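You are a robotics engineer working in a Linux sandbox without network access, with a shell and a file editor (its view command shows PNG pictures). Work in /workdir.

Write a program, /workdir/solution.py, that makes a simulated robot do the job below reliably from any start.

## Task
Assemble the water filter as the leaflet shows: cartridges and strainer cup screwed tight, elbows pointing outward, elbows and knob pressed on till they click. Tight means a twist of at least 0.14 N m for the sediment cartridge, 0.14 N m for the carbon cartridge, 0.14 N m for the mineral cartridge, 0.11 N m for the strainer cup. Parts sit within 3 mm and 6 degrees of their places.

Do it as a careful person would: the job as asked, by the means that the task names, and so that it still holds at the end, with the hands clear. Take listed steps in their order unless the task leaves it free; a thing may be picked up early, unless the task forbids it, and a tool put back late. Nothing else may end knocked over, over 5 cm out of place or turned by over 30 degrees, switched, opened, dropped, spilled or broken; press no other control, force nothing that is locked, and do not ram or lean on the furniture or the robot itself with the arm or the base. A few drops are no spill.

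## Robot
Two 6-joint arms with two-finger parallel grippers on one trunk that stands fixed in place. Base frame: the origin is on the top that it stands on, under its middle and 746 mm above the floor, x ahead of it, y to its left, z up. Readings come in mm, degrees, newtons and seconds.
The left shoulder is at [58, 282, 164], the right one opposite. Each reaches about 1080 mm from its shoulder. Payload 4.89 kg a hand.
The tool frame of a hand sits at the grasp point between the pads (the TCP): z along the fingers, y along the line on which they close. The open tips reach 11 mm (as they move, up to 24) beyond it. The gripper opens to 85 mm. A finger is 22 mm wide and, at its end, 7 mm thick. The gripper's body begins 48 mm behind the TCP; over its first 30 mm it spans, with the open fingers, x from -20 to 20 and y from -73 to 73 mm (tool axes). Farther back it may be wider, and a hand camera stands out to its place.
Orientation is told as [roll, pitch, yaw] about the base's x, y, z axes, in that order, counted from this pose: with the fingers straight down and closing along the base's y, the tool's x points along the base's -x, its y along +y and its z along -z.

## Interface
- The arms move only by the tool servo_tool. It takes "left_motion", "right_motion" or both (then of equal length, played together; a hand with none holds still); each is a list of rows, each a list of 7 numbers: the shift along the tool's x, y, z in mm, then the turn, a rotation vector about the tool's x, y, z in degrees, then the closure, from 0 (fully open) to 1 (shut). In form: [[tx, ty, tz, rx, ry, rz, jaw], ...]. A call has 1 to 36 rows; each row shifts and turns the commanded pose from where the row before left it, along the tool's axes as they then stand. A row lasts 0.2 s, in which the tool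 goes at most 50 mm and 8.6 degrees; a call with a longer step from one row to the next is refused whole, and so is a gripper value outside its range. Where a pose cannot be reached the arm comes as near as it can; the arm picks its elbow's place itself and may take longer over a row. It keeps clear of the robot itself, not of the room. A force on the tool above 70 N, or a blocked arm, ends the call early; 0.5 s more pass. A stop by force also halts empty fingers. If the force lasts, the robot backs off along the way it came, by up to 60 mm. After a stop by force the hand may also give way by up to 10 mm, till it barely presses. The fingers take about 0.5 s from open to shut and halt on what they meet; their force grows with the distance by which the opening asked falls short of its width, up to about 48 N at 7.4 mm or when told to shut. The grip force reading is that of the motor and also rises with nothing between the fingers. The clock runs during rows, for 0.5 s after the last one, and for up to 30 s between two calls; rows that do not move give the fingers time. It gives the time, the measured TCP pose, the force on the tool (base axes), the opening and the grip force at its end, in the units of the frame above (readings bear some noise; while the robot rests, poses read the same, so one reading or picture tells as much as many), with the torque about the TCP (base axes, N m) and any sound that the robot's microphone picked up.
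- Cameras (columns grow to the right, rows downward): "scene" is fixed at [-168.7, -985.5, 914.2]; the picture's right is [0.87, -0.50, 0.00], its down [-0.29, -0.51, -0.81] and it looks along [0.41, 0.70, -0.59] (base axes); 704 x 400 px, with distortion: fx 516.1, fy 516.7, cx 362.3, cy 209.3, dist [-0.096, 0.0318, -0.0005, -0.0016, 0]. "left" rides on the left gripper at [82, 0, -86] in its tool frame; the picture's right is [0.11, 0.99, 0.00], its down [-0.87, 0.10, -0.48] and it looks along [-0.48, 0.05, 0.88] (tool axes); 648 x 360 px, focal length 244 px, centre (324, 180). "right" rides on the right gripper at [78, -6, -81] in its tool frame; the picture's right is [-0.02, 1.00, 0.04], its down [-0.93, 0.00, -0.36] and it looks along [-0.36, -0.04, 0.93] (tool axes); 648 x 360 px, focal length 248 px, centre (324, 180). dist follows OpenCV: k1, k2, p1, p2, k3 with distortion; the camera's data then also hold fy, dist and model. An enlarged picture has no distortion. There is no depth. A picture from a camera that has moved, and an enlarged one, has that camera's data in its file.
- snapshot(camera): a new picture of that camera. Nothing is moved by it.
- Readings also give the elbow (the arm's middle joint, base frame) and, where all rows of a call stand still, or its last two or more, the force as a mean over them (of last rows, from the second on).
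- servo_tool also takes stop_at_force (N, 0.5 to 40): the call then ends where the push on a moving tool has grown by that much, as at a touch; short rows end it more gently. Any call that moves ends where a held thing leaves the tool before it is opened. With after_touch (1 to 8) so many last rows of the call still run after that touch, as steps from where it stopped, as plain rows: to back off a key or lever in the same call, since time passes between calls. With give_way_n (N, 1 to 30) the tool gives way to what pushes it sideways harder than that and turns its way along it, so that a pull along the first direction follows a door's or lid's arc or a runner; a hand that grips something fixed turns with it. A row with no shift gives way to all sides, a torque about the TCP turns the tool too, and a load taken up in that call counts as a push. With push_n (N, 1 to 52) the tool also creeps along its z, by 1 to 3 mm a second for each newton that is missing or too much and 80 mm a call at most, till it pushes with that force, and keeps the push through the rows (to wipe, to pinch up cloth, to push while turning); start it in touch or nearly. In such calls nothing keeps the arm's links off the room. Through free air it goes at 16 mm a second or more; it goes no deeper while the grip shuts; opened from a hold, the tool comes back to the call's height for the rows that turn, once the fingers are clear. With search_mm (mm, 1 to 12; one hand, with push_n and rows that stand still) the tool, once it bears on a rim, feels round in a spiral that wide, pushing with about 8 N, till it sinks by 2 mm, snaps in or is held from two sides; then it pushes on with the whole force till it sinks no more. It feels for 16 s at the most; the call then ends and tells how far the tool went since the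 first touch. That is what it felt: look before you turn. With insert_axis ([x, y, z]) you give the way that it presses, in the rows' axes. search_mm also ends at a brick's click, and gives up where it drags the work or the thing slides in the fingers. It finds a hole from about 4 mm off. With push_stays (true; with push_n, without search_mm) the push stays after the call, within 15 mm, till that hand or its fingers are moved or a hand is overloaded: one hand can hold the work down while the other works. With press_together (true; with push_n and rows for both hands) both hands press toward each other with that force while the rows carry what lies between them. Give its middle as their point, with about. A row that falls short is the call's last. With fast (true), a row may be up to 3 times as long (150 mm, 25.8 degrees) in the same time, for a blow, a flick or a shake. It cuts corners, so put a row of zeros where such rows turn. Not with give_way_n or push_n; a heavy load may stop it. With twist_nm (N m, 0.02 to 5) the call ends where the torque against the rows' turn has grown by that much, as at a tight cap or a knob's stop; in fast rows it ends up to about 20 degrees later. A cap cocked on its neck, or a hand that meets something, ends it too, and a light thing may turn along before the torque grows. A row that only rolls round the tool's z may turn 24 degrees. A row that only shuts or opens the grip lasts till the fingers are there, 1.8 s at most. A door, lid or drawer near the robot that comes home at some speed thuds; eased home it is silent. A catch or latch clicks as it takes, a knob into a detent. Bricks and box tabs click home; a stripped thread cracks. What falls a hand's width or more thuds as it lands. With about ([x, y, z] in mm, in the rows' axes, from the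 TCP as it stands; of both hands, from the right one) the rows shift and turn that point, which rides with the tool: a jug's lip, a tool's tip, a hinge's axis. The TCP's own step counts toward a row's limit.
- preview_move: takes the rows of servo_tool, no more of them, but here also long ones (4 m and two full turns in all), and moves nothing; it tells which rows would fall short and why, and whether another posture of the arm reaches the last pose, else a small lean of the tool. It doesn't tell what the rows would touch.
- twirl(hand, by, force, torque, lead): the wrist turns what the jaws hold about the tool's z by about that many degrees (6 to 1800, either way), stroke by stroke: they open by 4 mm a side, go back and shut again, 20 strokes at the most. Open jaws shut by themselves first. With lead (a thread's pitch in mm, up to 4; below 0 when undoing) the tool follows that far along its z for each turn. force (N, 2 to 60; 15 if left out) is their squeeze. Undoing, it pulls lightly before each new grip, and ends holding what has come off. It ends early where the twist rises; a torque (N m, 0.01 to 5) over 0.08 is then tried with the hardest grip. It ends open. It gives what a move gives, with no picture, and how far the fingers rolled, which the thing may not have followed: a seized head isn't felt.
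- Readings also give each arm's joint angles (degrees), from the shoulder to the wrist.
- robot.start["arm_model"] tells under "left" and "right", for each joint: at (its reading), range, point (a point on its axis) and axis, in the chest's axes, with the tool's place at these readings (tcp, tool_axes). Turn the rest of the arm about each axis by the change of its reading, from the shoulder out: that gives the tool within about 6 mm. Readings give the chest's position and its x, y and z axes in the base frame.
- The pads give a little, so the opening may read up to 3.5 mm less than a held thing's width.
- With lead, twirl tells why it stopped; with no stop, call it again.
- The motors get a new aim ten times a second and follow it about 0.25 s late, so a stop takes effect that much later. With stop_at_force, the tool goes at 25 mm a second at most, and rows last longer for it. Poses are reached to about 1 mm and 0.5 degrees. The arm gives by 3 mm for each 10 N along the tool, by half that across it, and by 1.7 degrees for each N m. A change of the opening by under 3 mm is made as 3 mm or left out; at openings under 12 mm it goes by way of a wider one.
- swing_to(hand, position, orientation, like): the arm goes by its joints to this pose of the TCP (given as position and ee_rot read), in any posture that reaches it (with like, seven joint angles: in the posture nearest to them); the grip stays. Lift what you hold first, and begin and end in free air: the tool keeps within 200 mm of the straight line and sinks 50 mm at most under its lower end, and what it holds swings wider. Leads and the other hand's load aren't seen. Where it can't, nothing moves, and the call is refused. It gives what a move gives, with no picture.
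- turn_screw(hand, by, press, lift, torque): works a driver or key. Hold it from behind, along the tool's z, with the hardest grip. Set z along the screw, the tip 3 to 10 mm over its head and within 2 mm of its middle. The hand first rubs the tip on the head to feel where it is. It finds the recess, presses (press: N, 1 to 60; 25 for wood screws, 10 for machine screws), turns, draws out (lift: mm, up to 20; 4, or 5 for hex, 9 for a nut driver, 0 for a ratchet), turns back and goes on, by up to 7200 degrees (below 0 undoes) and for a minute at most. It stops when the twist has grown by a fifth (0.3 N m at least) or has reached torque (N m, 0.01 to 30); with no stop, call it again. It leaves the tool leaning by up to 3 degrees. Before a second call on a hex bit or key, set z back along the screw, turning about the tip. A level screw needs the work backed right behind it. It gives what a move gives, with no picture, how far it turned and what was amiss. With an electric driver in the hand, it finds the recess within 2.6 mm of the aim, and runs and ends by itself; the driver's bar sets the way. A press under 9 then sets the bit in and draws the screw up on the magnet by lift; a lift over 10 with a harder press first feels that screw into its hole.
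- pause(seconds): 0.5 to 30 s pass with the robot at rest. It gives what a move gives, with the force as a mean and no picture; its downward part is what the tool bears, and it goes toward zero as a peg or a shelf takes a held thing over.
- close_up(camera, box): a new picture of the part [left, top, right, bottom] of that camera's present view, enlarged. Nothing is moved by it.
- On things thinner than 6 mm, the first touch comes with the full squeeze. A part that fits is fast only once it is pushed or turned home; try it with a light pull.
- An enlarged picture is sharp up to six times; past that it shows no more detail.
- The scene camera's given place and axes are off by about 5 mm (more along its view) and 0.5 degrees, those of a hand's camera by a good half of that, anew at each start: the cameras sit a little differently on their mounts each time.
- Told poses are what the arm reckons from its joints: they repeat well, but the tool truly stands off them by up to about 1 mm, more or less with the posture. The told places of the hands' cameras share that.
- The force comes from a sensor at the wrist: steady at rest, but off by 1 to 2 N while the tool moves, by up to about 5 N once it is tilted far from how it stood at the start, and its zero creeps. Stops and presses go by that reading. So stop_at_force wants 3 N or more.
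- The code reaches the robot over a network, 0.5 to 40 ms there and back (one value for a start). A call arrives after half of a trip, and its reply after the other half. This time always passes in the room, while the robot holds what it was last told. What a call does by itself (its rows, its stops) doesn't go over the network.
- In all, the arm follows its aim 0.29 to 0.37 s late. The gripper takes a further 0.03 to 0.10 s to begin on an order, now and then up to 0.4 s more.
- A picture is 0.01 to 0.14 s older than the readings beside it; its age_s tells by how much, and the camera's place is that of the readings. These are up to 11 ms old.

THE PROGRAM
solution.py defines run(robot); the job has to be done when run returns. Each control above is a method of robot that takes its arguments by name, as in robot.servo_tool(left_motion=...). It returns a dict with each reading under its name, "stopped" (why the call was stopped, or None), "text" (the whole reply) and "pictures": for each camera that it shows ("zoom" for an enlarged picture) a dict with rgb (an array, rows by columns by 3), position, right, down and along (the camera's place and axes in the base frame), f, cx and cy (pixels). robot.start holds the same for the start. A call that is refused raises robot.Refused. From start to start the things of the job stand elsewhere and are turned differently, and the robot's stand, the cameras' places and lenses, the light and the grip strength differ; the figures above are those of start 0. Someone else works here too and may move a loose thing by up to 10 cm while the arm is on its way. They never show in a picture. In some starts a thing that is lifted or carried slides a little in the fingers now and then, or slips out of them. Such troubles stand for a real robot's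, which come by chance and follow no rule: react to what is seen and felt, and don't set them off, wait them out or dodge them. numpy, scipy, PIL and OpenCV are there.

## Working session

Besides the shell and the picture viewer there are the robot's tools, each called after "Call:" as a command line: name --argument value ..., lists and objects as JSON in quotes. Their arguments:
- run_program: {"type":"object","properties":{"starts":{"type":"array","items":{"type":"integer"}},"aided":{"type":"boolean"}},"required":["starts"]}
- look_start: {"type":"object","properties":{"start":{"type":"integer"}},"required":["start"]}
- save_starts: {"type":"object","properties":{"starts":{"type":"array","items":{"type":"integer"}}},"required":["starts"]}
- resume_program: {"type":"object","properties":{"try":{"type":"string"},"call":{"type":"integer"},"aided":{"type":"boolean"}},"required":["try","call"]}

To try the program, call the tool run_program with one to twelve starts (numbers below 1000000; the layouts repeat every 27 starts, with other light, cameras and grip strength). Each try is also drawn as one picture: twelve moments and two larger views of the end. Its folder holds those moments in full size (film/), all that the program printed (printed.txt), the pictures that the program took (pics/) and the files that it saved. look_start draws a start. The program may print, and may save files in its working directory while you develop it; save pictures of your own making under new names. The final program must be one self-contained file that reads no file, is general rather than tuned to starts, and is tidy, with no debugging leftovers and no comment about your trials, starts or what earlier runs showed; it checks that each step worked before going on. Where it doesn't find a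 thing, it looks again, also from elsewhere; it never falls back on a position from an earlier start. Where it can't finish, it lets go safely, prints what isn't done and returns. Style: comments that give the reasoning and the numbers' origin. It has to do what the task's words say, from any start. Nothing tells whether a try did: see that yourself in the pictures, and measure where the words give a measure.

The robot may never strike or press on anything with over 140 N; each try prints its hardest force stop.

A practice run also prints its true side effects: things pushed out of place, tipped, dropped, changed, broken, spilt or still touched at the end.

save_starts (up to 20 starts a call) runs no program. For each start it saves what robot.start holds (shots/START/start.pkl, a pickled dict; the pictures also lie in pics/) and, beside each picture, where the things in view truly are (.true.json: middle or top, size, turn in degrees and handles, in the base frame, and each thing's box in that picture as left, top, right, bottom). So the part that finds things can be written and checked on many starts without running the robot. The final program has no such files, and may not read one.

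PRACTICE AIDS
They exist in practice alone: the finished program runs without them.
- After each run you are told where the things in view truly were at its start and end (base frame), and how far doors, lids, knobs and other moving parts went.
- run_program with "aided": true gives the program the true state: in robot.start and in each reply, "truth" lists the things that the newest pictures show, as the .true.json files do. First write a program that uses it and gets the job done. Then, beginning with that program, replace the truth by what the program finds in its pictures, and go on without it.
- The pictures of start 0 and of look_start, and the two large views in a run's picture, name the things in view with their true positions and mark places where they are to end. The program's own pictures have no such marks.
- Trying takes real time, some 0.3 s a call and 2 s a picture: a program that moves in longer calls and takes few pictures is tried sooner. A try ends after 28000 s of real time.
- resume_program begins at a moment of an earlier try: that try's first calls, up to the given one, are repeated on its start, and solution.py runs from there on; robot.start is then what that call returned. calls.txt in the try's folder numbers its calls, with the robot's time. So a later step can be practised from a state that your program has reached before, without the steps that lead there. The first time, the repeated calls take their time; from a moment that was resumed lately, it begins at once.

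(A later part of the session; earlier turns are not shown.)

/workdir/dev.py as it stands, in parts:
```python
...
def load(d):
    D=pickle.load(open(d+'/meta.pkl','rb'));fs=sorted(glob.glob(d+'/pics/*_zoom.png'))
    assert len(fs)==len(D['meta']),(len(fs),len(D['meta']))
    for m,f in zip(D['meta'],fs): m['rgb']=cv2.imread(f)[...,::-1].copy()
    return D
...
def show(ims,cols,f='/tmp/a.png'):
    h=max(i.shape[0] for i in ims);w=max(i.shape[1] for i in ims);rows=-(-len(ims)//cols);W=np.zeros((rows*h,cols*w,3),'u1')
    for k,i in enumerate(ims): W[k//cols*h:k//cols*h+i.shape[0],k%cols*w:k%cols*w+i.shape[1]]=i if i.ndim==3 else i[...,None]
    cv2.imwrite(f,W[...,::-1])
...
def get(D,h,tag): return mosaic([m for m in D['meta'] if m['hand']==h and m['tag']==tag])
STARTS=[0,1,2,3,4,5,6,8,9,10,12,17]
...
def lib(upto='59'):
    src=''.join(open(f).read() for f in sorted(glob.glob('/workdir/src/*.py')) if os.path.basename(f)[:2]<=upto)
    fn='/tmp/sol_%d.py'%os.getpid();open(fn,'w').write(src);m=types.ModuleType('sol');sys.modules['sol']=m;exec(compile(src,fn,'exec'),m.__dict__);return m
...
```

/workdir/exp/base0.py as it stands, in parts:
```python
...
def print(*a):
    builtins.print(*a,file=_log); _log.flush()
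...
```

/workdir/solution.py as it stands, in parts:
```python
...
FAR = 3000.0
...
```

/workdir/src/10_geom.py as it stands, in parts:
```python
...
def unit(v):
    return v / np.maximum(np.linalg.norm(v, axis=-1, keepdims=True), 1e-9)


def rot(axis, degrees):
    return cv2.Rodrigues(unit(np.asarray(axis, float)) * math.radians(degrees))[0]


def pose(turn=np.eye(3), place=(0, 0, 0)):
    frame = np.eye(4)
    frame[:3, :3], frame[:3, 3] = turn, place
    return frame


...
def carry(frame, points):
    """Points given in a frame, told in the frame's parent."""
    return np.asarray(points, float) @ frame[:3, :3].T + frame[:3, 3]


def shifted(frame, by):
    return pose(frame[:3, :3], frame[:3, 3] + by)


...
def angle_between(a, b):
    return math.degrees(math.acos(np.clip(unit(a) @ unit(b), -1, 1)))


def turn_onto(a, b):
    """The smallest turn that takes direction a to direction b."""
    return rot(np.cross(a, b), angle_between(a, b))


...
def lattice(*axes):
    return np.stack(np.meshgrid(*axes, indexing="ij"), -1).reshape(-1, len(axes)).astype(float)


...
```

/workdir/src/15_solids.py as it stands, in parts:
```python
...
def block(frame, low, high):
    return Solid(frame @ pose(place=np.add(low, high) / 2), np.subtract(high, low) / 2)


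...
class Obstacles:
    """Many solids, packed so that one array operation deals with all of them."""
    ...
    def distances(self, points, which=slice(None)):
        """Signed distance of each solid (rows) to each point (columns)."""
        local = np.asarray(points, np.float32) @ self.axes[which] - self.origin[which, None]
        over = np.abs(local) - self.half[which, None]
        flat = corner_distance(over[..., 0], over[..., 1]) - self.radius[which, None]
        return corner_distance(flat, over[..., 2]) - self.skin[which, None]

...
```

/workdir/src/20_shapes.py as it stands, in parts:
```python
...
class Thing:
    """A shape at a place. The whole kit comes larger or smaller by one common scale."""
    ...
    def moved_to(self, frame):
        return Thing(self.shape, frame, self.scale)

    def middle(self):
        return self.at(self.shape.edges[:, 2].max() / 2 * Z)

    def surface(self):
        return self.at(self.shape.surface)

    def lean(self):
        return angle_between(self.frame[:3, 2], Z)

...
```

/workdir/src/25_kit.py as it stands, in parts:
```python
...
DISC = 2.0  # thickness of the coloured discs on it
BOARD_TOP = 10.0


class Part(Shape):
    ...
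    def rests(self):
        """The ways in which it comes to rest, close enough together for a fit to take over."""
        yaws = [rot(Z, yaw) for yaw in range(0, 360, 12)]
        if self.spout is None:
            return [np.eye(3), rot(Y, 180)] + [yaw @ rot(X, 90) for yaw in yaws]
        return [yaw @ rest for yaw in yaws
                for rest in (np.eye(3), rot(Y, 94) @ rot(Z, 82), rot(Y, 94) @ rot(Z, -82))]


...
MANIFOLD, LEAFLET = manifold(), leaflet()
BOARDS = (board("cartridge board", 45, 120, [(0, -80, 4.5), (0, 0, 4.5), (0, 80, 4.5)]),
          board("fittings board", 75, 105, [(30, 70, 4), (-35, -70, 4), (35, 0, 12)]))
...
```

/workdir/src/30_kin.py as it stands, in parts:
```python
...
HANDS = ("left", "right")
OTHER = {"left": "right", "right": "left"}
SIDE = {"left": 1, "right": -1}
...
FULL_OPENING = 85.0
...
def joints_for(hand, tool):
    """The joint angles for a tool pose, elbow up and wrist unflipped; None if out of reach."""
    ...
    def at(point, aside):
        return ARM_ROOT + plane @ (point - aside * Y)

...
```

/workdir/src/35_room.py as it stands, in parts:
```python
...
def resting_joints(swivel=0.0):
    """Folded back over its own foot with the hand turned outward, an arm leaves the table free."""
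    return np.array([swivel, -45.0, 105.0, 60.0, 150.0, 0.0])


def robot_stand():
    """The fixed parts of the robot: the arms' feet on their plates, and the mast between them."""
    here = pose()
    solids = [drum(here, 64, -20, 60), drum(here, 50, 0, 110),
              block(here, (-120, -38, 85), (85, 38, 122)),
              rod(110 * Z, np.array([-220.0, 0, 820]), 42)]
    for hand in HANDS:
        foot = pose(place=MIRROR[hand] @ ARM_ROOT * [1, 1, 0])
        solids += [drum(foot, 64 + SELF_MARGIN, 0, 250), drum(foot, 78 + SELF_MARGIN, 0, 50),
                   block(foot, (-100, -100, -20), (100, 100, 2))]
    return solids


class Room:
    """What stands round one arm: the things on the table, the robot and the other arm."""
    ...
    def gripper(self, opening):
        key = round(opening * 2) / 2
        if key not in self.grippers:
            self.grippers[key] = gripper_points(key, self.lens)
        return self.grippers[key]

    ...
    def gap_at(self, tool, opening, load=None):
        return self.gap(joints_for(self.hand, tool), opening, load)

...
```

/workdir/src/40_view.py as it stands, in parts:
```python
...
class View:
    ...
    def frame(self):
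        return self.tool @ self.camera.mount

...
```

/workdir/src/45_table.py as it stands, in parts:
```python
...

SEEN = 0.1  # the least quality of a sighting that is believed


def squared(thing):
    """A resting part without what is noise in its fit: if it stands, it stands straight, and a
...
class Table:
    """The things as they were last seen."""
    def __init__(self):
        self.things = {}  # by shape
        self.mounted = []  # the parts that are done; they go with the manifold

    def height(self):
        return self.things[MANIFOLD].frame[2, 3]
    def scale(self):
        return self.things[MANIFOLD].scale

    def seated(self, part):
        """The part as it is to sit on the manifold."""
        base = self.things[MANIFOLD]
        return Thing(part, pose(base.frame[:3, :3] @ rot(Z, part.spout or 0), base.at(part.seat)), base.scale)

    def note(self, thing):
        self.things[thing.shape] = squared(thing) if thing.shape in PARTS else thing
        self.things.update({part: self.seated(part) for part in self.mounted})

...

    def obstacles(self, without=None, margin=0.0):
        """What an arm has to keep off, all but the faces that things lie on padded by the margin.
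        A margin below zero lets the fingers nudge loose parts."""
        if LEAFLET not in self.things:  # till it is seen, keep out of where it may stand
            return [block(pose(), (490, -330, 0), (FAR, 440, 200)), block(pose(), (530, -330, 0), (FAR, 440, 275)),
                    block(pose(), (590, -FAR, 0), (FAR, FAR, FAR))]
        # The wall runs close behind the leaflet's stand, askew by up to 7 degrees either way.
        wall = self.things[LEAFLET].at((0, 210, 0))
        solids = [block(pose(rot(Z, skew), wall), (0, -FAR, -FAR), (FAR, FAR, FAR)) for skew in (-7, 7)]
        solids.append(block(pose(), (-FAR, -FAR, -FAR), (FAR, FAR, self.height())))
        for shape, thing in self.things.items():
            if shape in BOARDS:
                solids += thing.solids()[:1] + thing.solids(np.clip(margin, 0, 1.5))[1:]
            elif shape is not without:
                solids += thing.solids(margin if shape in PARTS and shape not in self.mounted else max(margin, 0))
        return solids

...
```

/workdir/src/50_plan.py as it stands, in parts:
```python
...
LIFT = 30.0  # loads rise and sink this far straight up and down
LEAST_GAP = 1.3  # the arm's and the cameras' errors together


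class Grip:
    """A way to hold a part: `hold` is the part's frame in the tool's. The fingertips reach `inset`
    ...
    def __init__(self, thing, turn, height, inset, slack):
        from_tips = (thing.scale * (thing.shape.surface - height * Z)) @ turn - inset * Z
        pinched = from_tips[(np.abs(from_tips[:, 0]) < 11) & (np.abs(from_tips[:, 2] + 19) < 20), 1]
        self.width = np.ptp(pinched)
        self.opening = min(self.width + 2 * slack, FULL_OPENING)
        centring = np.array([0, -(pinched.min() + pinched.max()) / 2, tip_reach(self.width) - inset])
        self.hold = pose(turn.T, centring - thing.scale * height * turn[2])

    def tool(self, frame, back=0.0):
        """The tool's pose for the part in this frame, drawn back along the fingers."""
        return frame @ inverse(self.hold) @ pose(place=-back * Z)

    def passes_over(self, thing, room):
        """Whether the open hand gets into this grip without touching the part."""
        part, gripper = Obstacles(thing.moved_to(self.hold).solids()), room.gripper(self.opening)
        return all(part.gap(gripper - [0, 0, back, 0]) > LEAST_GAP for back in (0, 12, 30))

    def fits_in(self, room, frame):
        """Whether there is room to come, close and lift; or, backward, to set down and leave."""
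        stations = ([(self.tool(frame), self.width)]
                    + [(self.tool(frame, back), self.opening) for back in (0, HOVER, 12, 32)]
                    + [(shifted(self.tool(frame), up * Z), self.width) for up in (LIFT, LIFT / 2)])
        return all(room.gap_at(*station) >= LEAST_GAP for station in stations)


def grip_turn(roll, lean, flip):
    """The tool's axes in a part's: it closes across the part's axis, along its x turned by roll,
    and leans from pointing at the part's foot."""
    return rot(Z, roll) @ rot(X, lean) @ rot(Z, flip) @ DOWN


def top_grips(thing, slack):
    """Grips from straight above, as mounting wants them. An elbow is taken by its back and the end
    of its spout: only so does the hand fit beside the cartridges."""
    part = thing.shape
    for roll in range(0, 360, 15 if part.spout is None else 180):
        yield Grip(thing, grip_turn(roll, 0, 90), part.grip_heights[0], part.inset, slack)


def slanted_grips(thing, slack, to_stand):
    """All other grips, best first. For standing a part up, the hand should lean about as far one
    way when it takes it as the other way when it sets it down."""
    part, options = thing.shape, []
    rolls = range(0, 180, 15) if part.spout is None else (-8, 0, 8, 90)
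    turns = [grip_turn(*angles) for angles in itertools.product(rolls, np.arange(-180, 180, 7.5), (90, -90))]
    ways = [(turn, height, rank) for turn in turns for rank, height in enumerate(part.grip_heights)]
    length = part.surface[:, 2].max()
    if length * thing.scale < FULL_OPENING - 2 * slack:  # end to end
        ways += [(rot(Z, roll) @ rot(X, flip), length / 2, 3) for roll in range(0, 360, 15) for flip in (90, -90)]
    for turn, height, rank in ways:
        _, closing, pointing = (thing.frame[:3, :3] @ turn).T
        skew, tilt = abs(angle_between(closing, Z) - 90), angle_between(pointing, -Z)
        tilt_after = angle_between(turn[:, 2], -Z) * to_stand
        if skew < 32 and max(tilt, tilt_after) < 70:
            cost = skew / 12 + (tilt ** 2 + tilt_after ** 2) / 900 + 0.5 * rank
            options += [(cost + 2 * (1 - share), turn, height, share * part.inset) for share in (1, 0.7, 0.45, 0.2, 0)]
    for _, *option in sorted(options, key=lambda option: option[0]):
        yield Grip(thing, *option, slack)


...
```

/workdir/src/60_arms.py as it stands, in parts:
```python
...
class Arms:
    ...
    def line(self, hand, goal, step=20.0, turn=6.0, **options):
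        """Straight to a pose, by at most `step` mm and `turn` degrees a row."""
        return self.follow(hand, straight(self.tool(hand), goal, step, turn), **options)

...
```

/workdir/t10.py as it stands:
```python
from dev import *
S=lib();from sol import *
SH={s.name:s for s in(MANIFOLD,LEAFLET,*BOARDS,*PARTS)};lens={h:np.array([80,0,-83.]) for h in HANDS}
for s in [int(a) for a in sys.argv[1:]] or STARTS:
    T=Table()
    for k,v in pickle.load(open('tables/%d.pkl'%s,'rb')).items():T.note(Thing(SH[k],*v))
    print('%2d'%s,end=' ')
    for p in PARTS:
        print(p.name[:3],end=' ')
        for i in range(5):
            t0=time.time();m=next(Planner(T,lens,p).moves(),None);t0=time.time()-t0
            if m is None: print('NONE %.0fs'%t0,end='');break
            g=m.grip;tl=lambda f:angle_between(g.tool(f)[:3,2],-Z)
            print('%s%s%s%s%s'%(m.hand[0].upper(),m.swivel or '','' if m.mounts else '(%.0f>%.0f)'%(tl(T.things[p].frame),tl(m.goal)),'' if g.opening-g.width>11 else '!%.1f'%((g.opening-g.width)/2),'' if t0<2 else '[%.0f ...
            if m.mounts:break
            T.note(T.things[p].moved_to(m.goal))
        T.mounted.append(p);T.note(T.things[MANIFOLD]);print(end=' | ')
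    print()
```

```bash
cd /workdir && export OMP_NUM_THREADS=1 OPENBLAS_NUM_THREADS=1 && ls shots/1 shots/1/pics && cat > t11.py <<'E'
from dev import *
S=lib();from sol import *
ims=[]
for s in (1,2,9,14):
    st=pickle.load(open('shots/%d/start.pkl'%s,'rb'));p=st['pictures']['scene'];im=p['rgb']
    R=np.c_[p['right'],p['down'],p['along']]
    def px(P):
        q=(np.array(P,float)-p['position'])@R
        K=np.array([[p['f'],0,p['cx']],[0,p.get('fy',p['f']),p['cy']],[0,0,1]])
        return cv2.projectPoints(q,np.zeros(3),np.zeros(3),K,np.array(p.get('dist',[0]*5),float))[0][:,0]
    c=px([[30,0,80]])[0];k=3;o=c-[80,65]
    im=cv2.warpAffine(im,np.c_[k*np.eye(2),-k*o],(480,390),flags=cv2.INTER_CUBIC)
    C=lattice([-120,85],[-38,38],[85,122]);U=(px(C)-o)*k
    for i in range(8):
        for j in range(i):
            if (C[i]!=C[j]).sum()==1: cv2.line(im,tuple(U[i].astype(int)),tuple(U[j].astype(int)),(255,0,255),1)
    ims.append(im)
show(ims,2)
E
python t11.py
```

```text
shots/1:
pics
start.pkl

shots/1/pics:
000_left.json
000_left.png
000_left.true.json
000_right.json
000_right.png
000_right.true.json
000_scene.json
000_scene.png
000_scene.true.json
```

View /tmp/a.png

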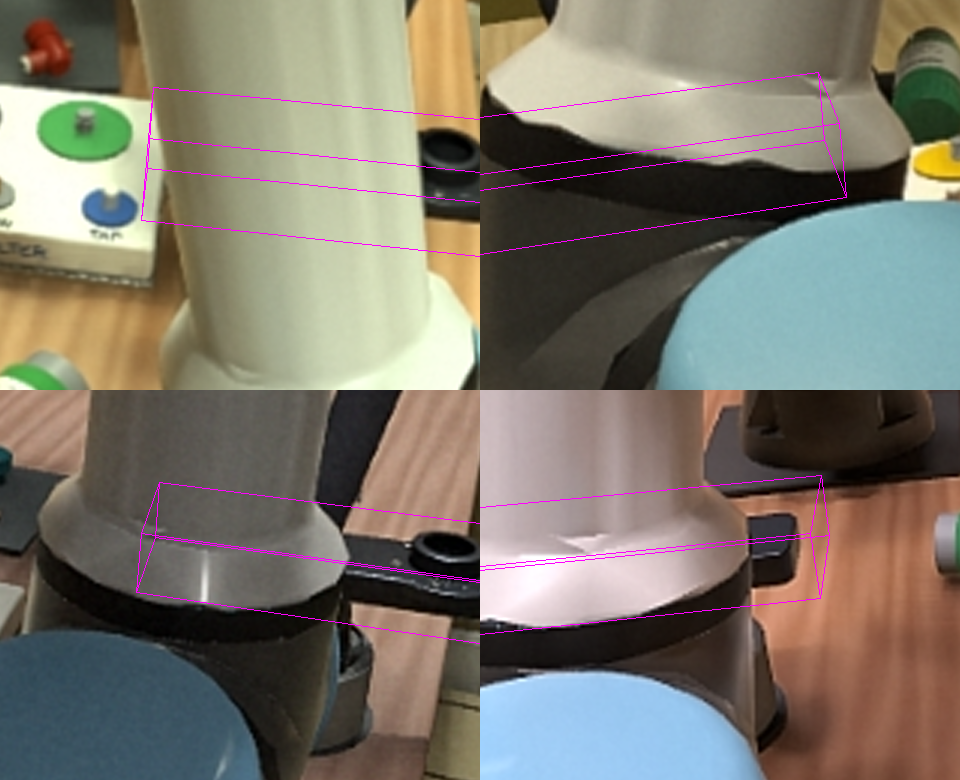

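```bash
cd /workdir && export OMP_NUM_THREADS=1 OPENBLAS_NUM_THREADS=1 && cat > t11.py <<'E'
from dev import *
S=lib();from sol import *
ims=[]
def ov(im,px,k,c=(30,0,80)):
    c=px(np.array([c],float))[0];o=c-np.array([160,140])/k
    im=cv2.warpAffine(im,np.c_[k*np.eye(2),-k*o],(320,280),flags=cv2.INTER_CUBIC)
    C=lattice([-120,85],[-38,38],[85,122]);U=(px(C)-o)*k
    for i in range(8):
        for j in range(i):
            if (C[i]!=C[j]).sum()==1: cv2.line(im,tuple(U[i].astype(int)),tuple(U[j].astype(int)),(255,0,255),1)
    ims.append(im)
for s,cam in ((0,'scene'),(15,'scene'),(17,'scene'),(10,'scene'),(13,'scene'),(3,'scene'),(1,'left'),(19,'right'),(2,'right')):
    st=pickle.load(open('shots/%d/start.pkl'%s,'rb'));p=st['pictures'][cam];im=p['rgb']
    R=np.c_[p['right'],p['down'],p['along']]
    def px(P):
        q=(np.array(P,float)-p['position'])@R
        K=np.array([[p['f'],0,p['cx']],[0,p.get('fy',p['f']),p['cy']],[0,0,1]])
        return cv2.projectPoints(q,np.zeros(3),np.zeros(3),K,np.array(p.get('dist',[0]*5),float))[0][:,0]
    ov(im,px,4 if cam=='scene' else 3)
show(ims,3)
E
python t11.py
```

```text
(no output)
```

View /tmp/a.png

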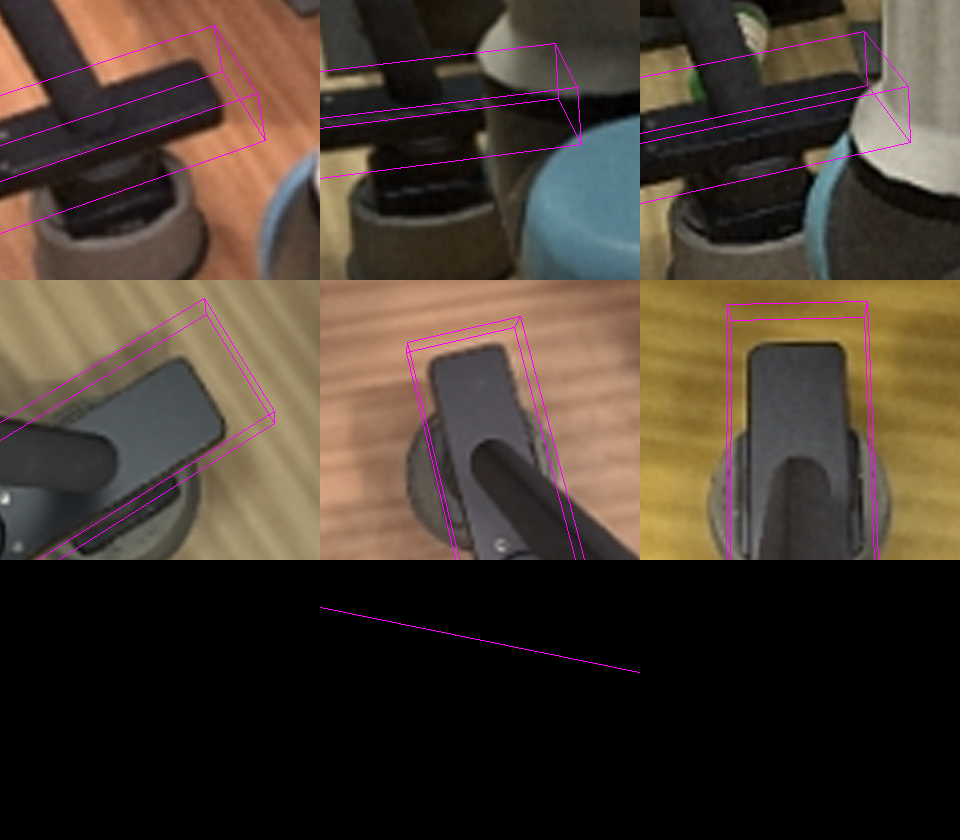

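```bash
cd /workdir && export OMP_NUM_THREADS=1 OPENBLAS_NUM_THREADS=1 && cat tab.py && sed -i 's/block(here, (-120, -38, 85), (85, 38, 122))/block(here, (-120, -37, 85), (76, 37, 122))/' src/35_room.py && cat > t12.py <<'E'
from dev import *
S=lib();from sol import *
lens={h:np.array([80,0,-83.]) for h in HANDS}
for s in range(27):
    tr={}
    for f in glob.glob('shots/%d/pics/*.true.json'%s):
        J=json.load(open(f));J=J['things'] if isinstance(J,dict) else J
        tr.update({t['name']:t for t in J})
    t=tr['filter manifold'];z=t['foot_top_z'][0];T=Table();T.note(Thing(MANIFOLD,pose(rot(Z,t['yaw']),[*t['centre'][:2],z]),t['size'][0]/264))
    l=tr['water filter leaflet'];R=rot(Z,l['yaw']);T.note(Thing(LEAFLET,pose(R,np.r_[l['centre'][:2],z]-R[:,1]*96),1))
    print('%2d'%s,t['centre'][:2],t['yaw'],round(T.scale(),2),end=' ')
    for p in PARTS:
        th=T.seated(p);out=''
        for h in HANDS:
            room=Room(h,T.obstacles(p),lens,resting_joints())
            G=list(top_grips(th,3))[::1 if p.spout is not None else 2]
            out+='%d'%sum(g.fits_in(room,th.frame) for g in G)+'/'
        print(p.name[:3],out[:-1],end=' ');T.mounted.append(p);T.note(T.things[MANIFOLD])
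    print()
E
python t12.py
```

```text
import json,glob,pickle
for i in list(range(29))+[54]:
    T={}
    for c in ['scene','left','right']:
        for t in json.load(open(f'shots/{i}/pics/000_{c}.true.json'))['things']: T[t['name']]=t
    s=pickle.load(open(f'shots/{i}/start.pkl','rb'))
    print(i,'cam',s['pictures']['scene']['position'],'f',s['pictures']['scene']['f'],'L',s['left_position'],'R',s['right_position'])
    print('   '+' | '.join(f"{n.split()[0][:4] if n.split()[0]!='strainer' else 'cup'} {[int(x) for x in t['centre']]} y{int(t['yaw'])} t{t['tilt']}" for n,t in T.items()))
 0 [309.0, -2.0] -70.0 1.04 sed 11/11 car 11/12 min 11/12 mes 2/2 str 2/2 red 2/2 blu 2/2 flo 1/1 
 1 [212.0, -68.0] 178.0 1.07 sed 12/11 car 11/12 min 11/11 mes 1/1 str 1/1 red 1/1 blu 0/0 flo 1/1 
 2 [250.0, 117.0] 3.0 0.99 sed 12/9 car 11/11 min 11/12 mes 2/2 str 2/2 red 2/2 blu 2/2 flo 1/1 
 3 [290.0, 2.0] 81.0 1.0 sed 12/12 car 12/11 min 11/11 mes 2/2 str 2/2 red 2/2 blu 2/2 flo 1/1 
 4 [279.0, 88.0] 85.0 0.99 sed 12/11 car 11/11 min 12/11 mes 2/2 str 2/2 red 2/2 blu 2/2 flo 1/1 
 5 [327.0, 51.0] -7.0 0.97 sed 11/11 car 11/11 min 11/12 mes 2/2 str 2/2 red 2/2 blu 2/2 flo 1/1 
 6 [310.0, -25.0] -12.0 1.06 sed 11/11 car 11/11 min 11/12 mes 1/1 str 1/1 red 1/1 blu 1/1 flo 1/1 
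 7 [288.0, 72.0] 75.0 1.05 sed 11/11 car 11/12 min 12/12 mes 1/1 str 1/1 red 2/2 blu 1/2 flo 1/1 
 8 [275.0, 138.0] 180.0 0.98 sed 11/12 car 11/11 min 12/11 mes 2/2 str 2/2 red 2/2 blu 2/0 flo 1/1 
 9 [294.0, 21.0] 177.0 0.97 sed 11/12 car 12/12 min 12/11 mes 2/2 str 2/2 red 2/2 blu 2/2 flo 2/2 
10 [282.0, 137.0] 177.0 0.93 sed 11/12 car 11/11 min 12/11 mes 2/2 str 2/2 red 2/2 blu 2/0 flo 2/2 
11 [241.0, -5.0] -173.0 1.03 sed 12/11 car 11/12 min 12/12 mes 2/2 str 2/2 red 2/2 blu 0/0 flo 1/1 
12 [251.0, -28.0] -14.0 0.96 sed 12/12 car 11/11 min 11/11 mes 2/2 str 2/2 red 2/2 blu 2/2 flo 2/2 
13 [289.0, -14.0] -101.0 0.97 sed 11/11 car 11/11 min 12/12 mes 2/2 str 2/2 red 2/2 blu 2/2 flo 2/2 
14 [337.0, 28.0] 5.0 1.02 sed 12/12 car 12/12 min 11/11 mes 2/2 str 2/2 red 2/2 blu 2/2 flo 1/1 
15 [316.0, -1.0] 157.0 1.04 sed 12/11 car 11/11 min 11/12 mes 2/2 str 2/2 red 2/2 blu 2/2 flo 1/1 
16 [221.0, -27.0] -29.0 0.94 sed 11/11 car 12/12 min 12/12 mes 2/1 str 2/1 red 0/0 blu 2/2 flo 2/2 
17 [252.0, 28.0] -180.0 0.92 sed 12/12 car 12/12 min 11/11 mes 2/2 str 2/2 red 2/2 blu 2/2 flo 2/2 
18 [387.0, 41.0] -90.0 0.97 sed 11/12 car 11/12 min 12/11 mes 2/2 str 2/2 red 2/2 blu 2/2 flo 2/2 
19 [319.0, 153.0] -88.0 1.0 sed 12/11 car 11/12 min 11/12 mes 2/2 str 2/2 red 2/2 blu 2/2 flo 1/1 
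20 [304.0, -64.0] 0.0 1.02 sed 11/12 car 12/12 min 12/11 mes 2/2 str 2/2 red 2/2 blu 2/2 flo 1/1 
21 [271.0, 31.0] 154.0 0.98 sed 12/11 car 12/12 min 11/11 mes 2/2 str 2/2 red 2/2 blu 2/1 flo 1/1 
22 [302.0, 6.0] 7.0 1.02 sed 11/12 car 12/12 min 12/11 mes 2/2 str 2/2 red 2/2 blu 2/2 flo 1/1 
23 [289.0, 56.0] 154.0 0.92 sed 12/11 car 12/12 min 12/11 mes 2/2 str 2/2 red 2/2 blu 2/1 flo 2/2 
24 [299.0, 83.0] -84.0 1.01 sed 11/12 car 12/12 min 12/11 mes 2/2 str 2/2 red 2/2 blu 2/2 flo 1/1 
25 [340.0, 46.0] 2.0 1.03 sed 12/12 car 11/12 min 11/12 mes 2/2 str 2/2 red 2/2 blu 2/2 flo 1/1 
26 [327.0, 29.0] 167.0 1.02 sed 11/12 car 11/11 min 11/11 mes 2/2 str 2/2 red 2/2 blu 2/2 flo 1/1 
```

```bash
cd /workdir && export OMP_NUM_THREADS=1 OPENBLAS_NUM_THREADS=1 && cp -r src old/src_v2 && python - <<'E'
import re
s=open('src/50_plan.py').read()
head=s[:s.index('def slanted_grips')]
tail='''def slanted_grips(thing, slack, lean):
    """All other grips, best first, for a part that is to be set down at this lean. The hand
    should slant about as far one way when it takes it as the other way when it sets it down."""
    part, options = thing.shape, []
    rolls = range(0, 180, 15) if part.spout is None else (-8, 0, 8, 90)
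    turns = [grip_turn(*angles) for angles in itertools.product(rolls, np.arange(-180, 180, 7.5), (90, -90))]
    ways = [(turn, height, rank) for turn in turns for rank, height in enumerate(part.grip_heights)]
    length = part.surface[:, 2].max()
    if length * thing.scale < FULL_OPENING - 2 * slack:  # end to end
        ways += [(rot(Z, roll) @ rot(X, flip), length / 2, 3) for roll in range(0, 360, 15) for flip in (90, -90)]
    for turn, height, rank in ways:
        _, closing, pointing = (thing.frame[:3, :3] @ turn).T
        skew, slant = abs(angle_between(closing, Z) - 90), angle_between(pointing, -Z)
        slant_after = angle_between(turn[:, 2], -upward(part, turn[:, 2], lean))
        if skew < 32 and max(slant, slant_after) < 70:
            cost = skew / 12 + (slant ** 2 + slant_after ** 2) / 900 + 0.5 * rank
            options += [(cost + 2 * (1 - share), turn, height, share * part.inset) for share in (1, 0.7, 0.45, 0.2, 0)]
    for _, *option in sorted(options, key=lambda option: option[0]):
        yield Grip(thing, *option, slack)


def upward(part, pointing, lean):
    """What is up, in the part's axes, once fingers that point this way have set it down."""
    if lean == STANDING:
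        return Z
    if part.spout is None:
        return unit(-pointing * [1, 1, 0] + 1e-6 * X)
    return min(ELBOW_SIDES, key=lambda rest: rest[2] @ pointing)[2]


class Move:
    """A hand takes a part with a grip and brings it into the frame `goal`, which may be its seat.
    The other arm meanwhile rests with its first joint at `swivel`."""

    def __init__(self, stance, grip, goal, mounts):
        (self.hand, self.swivel), self.grip, self.goal, self.mounts = stance, grip, goal, mounts


class Planner:
    """Finds the next move for one part. Only a part that stands can be taken from above and
    mounted, so any other is first stood up on a free place, or laid where that can be done."""

    def __init__(self, table, lenses, part):
        self.table, self.lenses, self.part, self.rooms = table, lenses, part, {}
        near = "left" if table.things[part].middle()[1] > 0 else "right"
        self.stances = [(hand, swivel) for swivel in (0, 35, -60) for hand in (near, OTHER[near])]
        self.places = {hand: list(itertools.islice(self.free_places(hand), 8)) for hand in HANDS}

    def room(self, stance, margin):
        if (stance, margin) not in self.rooms:
            things = self.table.obstacles(self.part, margin)
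            self.rooms[stance, margin] = Room(stance[0], things, self.lenses, resting_joints(stance[1]))
        return self.rooms[stance, margin]

    def free_places(self, hand):
        """Places on the bare table, roomy and near ones first, out of the arms' own way."""
        places = lattice(np.arange(240, 620, 20), SIDE[hand] * np.arange(-100, 521, 20), [self.table.height()])
        things = Obstacles(self.table.solids(self.part) + robot_stand())
        clear = np.minimum(things.distances(places + 5 * Z).min(axis=0),
                           Obstacles(self.table.walls()).distances(places).min(axis=0) - 120)
        worth = np.minimum(clear, 100) - 0.1 * np.linalg.norm(places - self.table.things[self.part].middle(), axis=1)
        worth[clear < 42] = -FAR
        while worth.max() > -FAR:
            place = places[worth.argmax()]
            yield place
            worth[np.linalg.norm(places - place, axis=1) < 70] = -FAR

    def placings(self, thing, hand, grip, lean):
        """Frames in which the part could be set down at this lean, the least turned first."""
        turn = thing.frame[:3, :3]
        turn = turn_onto(turn @ upward(self.part, grip.hold[2, :3], lean), Z) @ turn
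        for place, yaw in itertools.product(self.places[hand], sorted(range(-180, 180, 30), key=abs)):
            tipped = thing.moved_to(pose(rot(Z, yaw) @ turn))
            yield shifted(tipped.frame, place - [*tipped.middle()[:2], tipped.surface()[:, 2].min()])

    def takes(self, thing, grips, stance, margin):
        room = self.room(stance, margin)
        return (grip for grip in grips if grip.fits_in(room, thing.frame) and grip.passes_over(thing, room))

    def seatings(self, grip, stance):
        """The frames in which a part so held can be seated. Best are those that put the camera in
        front of the manifold, where it sees most of it."""
        seat, front = self.table.seated(self.part).frame, -self.table.things[MANIFOLD].frame[:3, 1]
        goals = [seat @ pose(rot(Z, yaw)) for yaw in range(0, 360 if self.part.spout is None else 1, 10)]
        goals.sort(key=lambda goal: -grip.tool(goal)[:3, 0] @ front)
        return (goal for goal in goals if grip.fits_in(self.room(stance, 0), goal))

    def mountings(self, thing, margin, slack):
        for stance in self.stances:
            moves = [Move(stance, grip, goal, True)
                     for grip in self.takes(thing, top_grips(thing, slack), stance, margin)
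                     for goal in itertools.islice(self.seatings(grip, stance), 1)]
            yield from sorted(moves, key=lambda move: np.ptp(
                [joints_for(move.hand, move.grip.tool(frame))[5] for frame in (thing.frame, move.goal)]))

    def leads_on(self, thing, lean):
        """Whether a part set down like this could be taken further, with room to spare."""
        if lean == STANDING:
            return any(any(True for _ in self.seatings(grip, stance)) for stance in self.stances
                       for grip in self.takes(thing, top_grips(thing, 6), stance, 8))
        grips = list(itertools.islice(slanted_grips(thing, 6, STANDING), 40))
        return any(any(self.takes(thing, grips, stance, 8)) for stance in self.stances[:2])

    def shiftings(self, thing, margin, slack, lean):
        for stance in self.stances:
            for grip in itertools.islice(self.takes(thing, slanted_grips(thing, slack, lean), stance, margin), 25):
                for goal in self.placings(thing, stance[0], grip, lean):
                    if grip.fits_in(self.room(stance, 8), goal) and self.leads_on(squared(thing.moved_to(goal)), lean):
                        yield Move(stance, grip, goal, False)
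                        break

    def moves(self):
        """Room round the fingers counts for more than saving a move."""
        thing = self.table.things[self.part]
        for margin, slack in ((4, 6), (1.5, 4), (0, 3), (-4, 2.5)):
            if thing.lean() < 10:
                yield from self.mountings(thing, margin, slack)
            yield from self.shiftings(thing, margin, slack, STANDING)
            yield from self.shiftings(thing, margin, slack, LYING)
'''
head=head.replace("LEAST_GAP = 1.3  # the arm's and the cameras' errors together\n","LEAST_GAP = 1.3  # the arm's and the cameras' errors together\nSTANDING, LYING = 0, 90  # leans of a part\n")
open('src/50_plan.py','w').write(head+tail)
s=open('src/25_kit.py').read()
s=s.replace('''        return [yaw @ rest for yaw in yaws
                for rest in (np.eye(3), rot(Y, 94) @ rot(Z, 82), rot(Y, 94) @ rot(Z, -82))]''','''        return [yaw @ rest for yaw in yaws for rest in (np.eye(3), *ELBOW_SIDES)]''')
s=s.replace("BOARD_TOP = 10.0\n","BOARD_TOP = 10.0\nELBOW_SIDES = [rot(Y, 94) @ rot(Z, roll) for roll in (82, -82)]  # lying on collar, head and spout\n")
open('src/25_kit.py','w').write(s)
s=open('src/45_table.py').read()
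a=s.index('    def obstacles(');b=s.index('        for shape, thing in self.things.items():\n            if shape in BOARDS')
s=s[:a]+'''    def walls(self):
        """The wall runs close behind the leaflet's stand, askew by up to 7 degrees either way.
        Till the leaflet is seen, the arms keep out of where the two may stand."""
        if LEAFLET not in self.things:
            return [block(pose(), (490, -330, 0), (FAR, 440, 200)), block(pose(), (530, -330, 0), (FAR, 440, 275)),
                    block(pose(), (590, -FAR, -FAR), (FAR, FAR, FAR))]
        foot = self.things[LEAFLET].at((0, 210, 0))
        return [block(pose(rot(Z, skew), foot), (0, -FAR, -FAR), (FAR, FAR, FAR)) for skew in (-7, 7)]

    def obstacles(self, without=None, margin=0.0):
        """What an arm has to keep off, all but the faces that things lie on padded by the margin.
        A margin below zero lets the fingers nudge loose parts."""
        floor = self.height() if self.surveyed else TALLEST
        solids = self.walls() + [block(pose(), (-FAR, -FAR, -FAR), (FAR, FAR, floor))]
'''+s[b:]
s=s.replace("        self.mounted = []  # the parts that are done; they go with the manifold\n","        self.mounted = []  # the parts that are done; they go with the manifold\n        self.surveyed = False  # if not, a loose part may be anywhere\n")
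s=s.replace("SEEN = 0.1  # the least quality of a sighting that is believed\n","SEEN = 0.1  # the least quality of a sighting that is believed\nTALLEST = 135.0  # the top of a large cartridge that stands on its board\n")
open('src/45_table.py','w').write(s)
E
(timeout 550 python t10.py 0 1 2 3 4 5 > /tmp/o1 2>&1 & timeout 550 python t10.py 6 8 9 10 12 17 > /tmp/o2 2>&1; wait; cat /tmp/o1 /tmp/o2)
```

```text
(no output)
```

```bash
cd /workdir && export OMP_NUM_THREADS=1 OPENBLAS_NUM_THREADS=1 && cat > t10.py <<'E'
from dev import *
import signal
S=lib();from sol import *
SH={s.name:s for s in(MANIFOLD,LEAFLET,*BOARDS,*PARTS)};lens={h:np.array([80,0,-83.]) for h in HANDS}
def boom(*a): raise TimeoutError
signal.signal(signal.SIGALRM,boom)
for s in [int(a) for a in sys.argv[1:]] or STARTS:
    T=Table();T.surveyed=True
    for k,v in pickle.load(open('tables/%d.pkl'%s,'rb')).items():T.note(Thing(SH[k],*v))
    print('%2d'%s,end=' ')
    for p in PARTS:
        print(p.name[:3],end=' ')
        for i in range(4):
            t0=time.time();signal.alarm(20)
            try: m=next(Planner(T,lens,p).moves(),None)
            except TimeoutError: m=None
            signal.alarm(0);t0=time.time()-t0
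            if m is None: print('NONE %.0fs'%t0,end='');break
            g=m.grip;tl=lambda f:angle_between(g.tool(f)[:3,2],-Z)
            print('%s%s%s%s%s'%(m.hand[0].upper(),m.swivel or '','' if m.mounts else '(%.0f>%.0f)'%(tl(T.things[p].frame),tl(m.goal)),'' if g.opening-g.width>11 else '!%.1f'%((g.opening-g.width)/2),'' if t0<2 else '[%.0fs]'%t0),end='',flush=True)
            if m.mounts:break
            T.note(T.things[p].moved_to(m.goal))
        T.mounted.append(p);T.note(T.things[MANIFOLD]);print(end=' | ')
    print()
E
(timeout 250 python t10.py 0 1 2 3 4 5 > /tmp/o1 2>&1 & timeout 250 python t10.py 6 8 9 10 12 17 > /tmp/o2 2>&1; wait; cat /tmp/o1 /tmp/o2)
```

```text
 0 sed L(27>67)L | car L(30>60)L | min L | mes R(3>7)R | str R(36>60)L | red NONE 20s | blu NONE 20s | flo R | 
 1 sed L | car L(37>68)L | min L(33>60)L | mes R | str L35(38>52)L | red NONE 20s | blu NONE 20s | flo R(22>22)L | 
 2 sed L | car L(37>52)L | min L(34>67)L | mes R | str R(47>45)R | red NONE 20s | blu NONE 20s | flo R | 
 3 sed L(37>68)L | car L(54>38)L | min L(45>45)L | mes R | str R(31>60)L | red R(33>60)L | blu R(41>52)R | flo R(15>15)L | 
 4 sed R(30>60)L | car L | min L(45>45)L | mes R | str R(30>0)[7s]L(30>60)R | red R(34>60)L | blu R(34>60)R | flo R | 
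 5 sed L(45>45)L | car L(45>45)L | min L(45>45)L | mes R | str L(30>60)[5s]L(30>60)L | red NONE 20s | blu R(33>60)L | flo R | 
 6 sed L | car L(45>45)L | min L(23>67)L | mes R | str R(47>45)L | red NONE 20s | blu NONE 20s | flo L | 
 8 sed L(45>45)L | car L(23>67)L | min R(27>67)R | mes NONE 20s | str R(39>52)R | red NONE 20s | blu NONE 20s | flo R | 
 9 sed L(46>45)L | car L(45>45)L | min L(46>60)L | mes R | str R(45>45)[3s]R(38>52)R | red NONE 20s | blu R(20>52)R | flo L | 
10 sed L | car L(30>60)L | min L(15>15)[4s]L(45>45)L | mes R | str R(10>8)[2s]R(30>60)R | red R(26>68)L | blu NONE 20s | flo R | 
12 sed L(46>52)L | car L(45>45)L | min L | mes R | str R(43>52)L | red R(34>60)R | blu NONE 20s | flo L35 | 
17 sed L(45>45)L | car L(22>67)L | min L(23>67)L | mes R | str R(39>52)L | red NONE 20s | blu L(26>68)R | flo R(23>23)L | 
```

```bash
cd /workdir && export OMP_NUM_THREADS=1 OPENBLAS_NUM_THREADS=1 && cat > t13.py <<'E'
from dev import *
S=lib();from sol import *
SH={s.name:s for s in(MANIFOLD,LEAFLET,*BOARDS,*PARTS)};lens={h:np.array([80,0,-83.]) for h in HANDS}
T=Table();T.surveyed=True
for k,v in pickle.load(open('tables/0.pkl','rb')).items():T.note(Thing(SH[k],*v))
p=PARTS[5];P=Planner(T,lens,p);th=T.things[p];print(th.frame,T.height(),th.surface()[:,2].min());room=P.room(('right',0),0)
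for g in itertools.islice(slanted_grips(th,6,0),0,160,8):
    tl=g.tool(th.frame);pts=room.gripper(g.width)
    print('slant %.0f w %.1f gap %.1f low %.1f'%(angle_between(tl[:3,2],-Z),g.width,room.gap_at(tl,g.width),carry(tl,pts[pts[:,3]==0,:3])[:,2].min()-T.height()),g.passes_over(th,room),g.hold[:3,3])
E
python t13.py
```

```text
[[  -0.21    0.09   -0.97  485.87]
 [   0.97   -0.14   -0.22 -276.53]
 [  -0.15   -0.99   -0.06    7.41]
 [   0.      0.      0.      1.  ]] -5.942085390890942 -5.2977504995095295
slant 49 w 33.7 gap -3000.0 low -3.8 True [20.54  6.85 33.95]
slant 49 w 35.2 gap -2.4 low -2.4 True [ 4.4   5.96 17.66]
slant 41 w 33.7 gap -3000.0 low -1.4 True [23.04  6.85 34.1 ]
slant 42 w 33.0 gap -7.6 low -7.6 True [23.04  6.43 31.16]
slant 34 w 33.7 gap -0.8 low -0.8 True [25.15  6.85 30.94]
slant 35 w 33.0 gap -7.3 low -7.3 True [25.15  6.43 28.01]
slant 49 w 34.6 gap -6.3 low -6.3 True [ 4.4   5.6  17.71]
slant 49 w 33.0 gap -5.8 low -5.8 True [20.54  6.43 37.02]
slant 26 w 23.3 gap -1.1 low -1.1 True [ 5.75 -0.   16.6 ]
slant 26 w 33.7 gap -0.9 low -0.0 True [26.83  6.85 27.53]
slant 35 w 31.2 gap -5.3 low -5.3 True [ 5.39  3.89 16.76]
slant 27 w 33.0 gap -6.7 low -6.7 True [26.83  6.43 24.6 ]
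slant 58 w 35.3 gap -3000.0 low -11.4 True [17.68  6.02 36.29]
slant 49 w 33.0 gap -3000.0 low -4.1 True [-20.54  -6.43  39.52]
slant 64 w 33.0 gap -3000.0 low -5.8 True [14.52  6.43 41.64]
slant 49 w 33.7 gap -3000.0 low 2.9 True [20.54  6.85 43.95]
slant 26 w 33.7 gap -0.5 low 2.2 True [-26.83  -6.85  30.03]
slant 65 w 33.7 gap -3000.0 low -11.0 True [14.52  6.85 38.57]
slant 56 w 33.7 gap -3000.0 low 2.0 True [17.68  6.85 46.46]
slant 35 w 33.0 gap -2.8 low -2.8 True [25.15  6.43 33.51]
```

```bash
cd /workdir && export OMP_NUM_THREADS=1 OPENBLAS_NUM_THREADS=1 && python - <<'E'
s=open('src/50_plan.py').read()
s=s.replace('''        _, closing, pointing = (thing.frame[:3, :3] @ turn).T
''','''        across, closing, pointing = (thing.frame[:3, :3] @ turn).T
''')
s=s.replace('''            options += [(cost + 2 * (1 - share), turn, height, share * part.inset) for share in (1, 0.7, 0.45, 0.2, 0)]
    for _, *option in sorted(options, key=lambda option: option[0]):
        yield Grip(thing, *option, slack)
''','''            # The fingertips' lowest corner stays 2 mm above what the part rests on.
            spare = thing.at(height * Z)[2] - ground - 2 - 11 * abs(across[2]) - 30 * abs(closing[2])
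            deepest = min(part.inset, spare / abs(pointing[2]))
            options += [(cost + 0.2 * (part.inset - inset), turn, height, inset) for inset in np.arange(deepest, -2, -4)]
    grips = (Grip(thing, *option, slack) for _, *option in sorted(options, key=lambda option: option[0]))
    return (grip for grip in grips if grip.is_sure)
''')
s=s.replace("    part, options = thing.shape, []\n","    part, ground, options = thing.shape, thing.surface()[:, 2].min(), []\n")
s=s.replace('''        pinched = from_tips[(np.abs(from_tips[:, 0]) < 11) & (np.abs(from_tips[:, 2] + 19) < 20), 1]
        self.width = np.ptp(pinched)
''','''        beyond_pad = np.maximum(np.abs(from_tips[:, 0]) - 11, np.abs(from_tips[:, 2] + 19) - 19)
        inner, pinched, outer = (np.r_[0, from_tips[beyond_pad < reach, 1]] for reach in (-1, 1, 3))
        self.width = np.ptp(pinched)
        self.is_sure = np.ptp(outer) - np.ptp(inner) < 3  # nothing that juts out is just caught or just missed
''')
s=s.replace("stance, margin), 25):","stance, margin), 12):")
open('src/50_plan.py','w').write(s)
E
(timeout 250 python t10.py 0 1 2 3 4 5 > /tmp/o1 2>&1 & timeout 250 python t10.py 6 8 9 10 12 17 > /tmp/o2 2>&1; wait; cat /tmp/o1 /tmp/o2)
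```

```text
 0 sed L(27>67)L | car L(30>60)L | min L | mes R(3>7)R | str R(36>60)L | red R(4>4)L(34>60)L | blu R(4>4)[3s]R(26>68)R | flo R | 
 1 sed L | car L(37>68)L | min L(33>60)L | mes R | str L35(38>52)L | red R(3>4)R(35>60)R | blu R(3>4)NONE 20s | flo R(22>22)L | 
 2 sed L | car L(37>52)L | min L(34>67)L | mes R | str R(47>45)R | red R(4>4)L(34>60)L | blu R(19>19)R(41>52)R | flo R | 
 3 sed L(37>68)L | car L(54>38)L | min L(45>45)L | mes R | str R(31>60)L | red R(33>60)L | blu R(33>60)R | flo R(15>15)L | 
 4 sed R(30>60)L | car L | min L(45>45)L | mes R | str R(15>0)[2s]L(30>60)R | red R(34>60)L | blu R(41>53)R | flo R | 
 5 sed L(45>45)L | car L(45>45)L | min L(45>45)L | mes R | str L(30>60)[3s]L(45>45)L | red R(19>3)R(34>60)R | blu R(26>67)L | flo R | 
 6 sed L | car L(45>45)L | min L(23>67)L | mes R | str R(47>45)L | red R(4>4)R(41>52)R | blu R(4>4)R(41>52)R | flo L | 
 8 sed L(45>45)L | car L(23>67)L | min R(27>67)R | mes NONE 20s | str R(39>52)R | red R(7>3)L(42>52)R | blu R(4>4)R(41>52)L | flo R | 
 9 sed L(46>45)L | car L(45>45)L | min L(46>60)L | mes R | str NONE 20s | red R(7>4)R(34>60)R | blu R(20>52)R | flo L | 
10 sed L | car L(30>60)L | min L(15>15)[3s]L(45>45)L | mes R | str R(10>8)R(30>60)R | red R(26>68)L | blu R(9>22)L(34>60)L | flo R | 
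12 sed L(46>52)L | car L(45>45)L | min L | mes R | str R(43>52)L | red R(34>60)R | blu R(9>11)R(26>68)R | flo L35 | 
17 sed L(45>45)L | car L(22>67)L | min L(23>67)L | mes R | str R(39>52)L | red R(19>19)R(34>60)R | blu L(26>68)R | flo R(23>23)L | 
```

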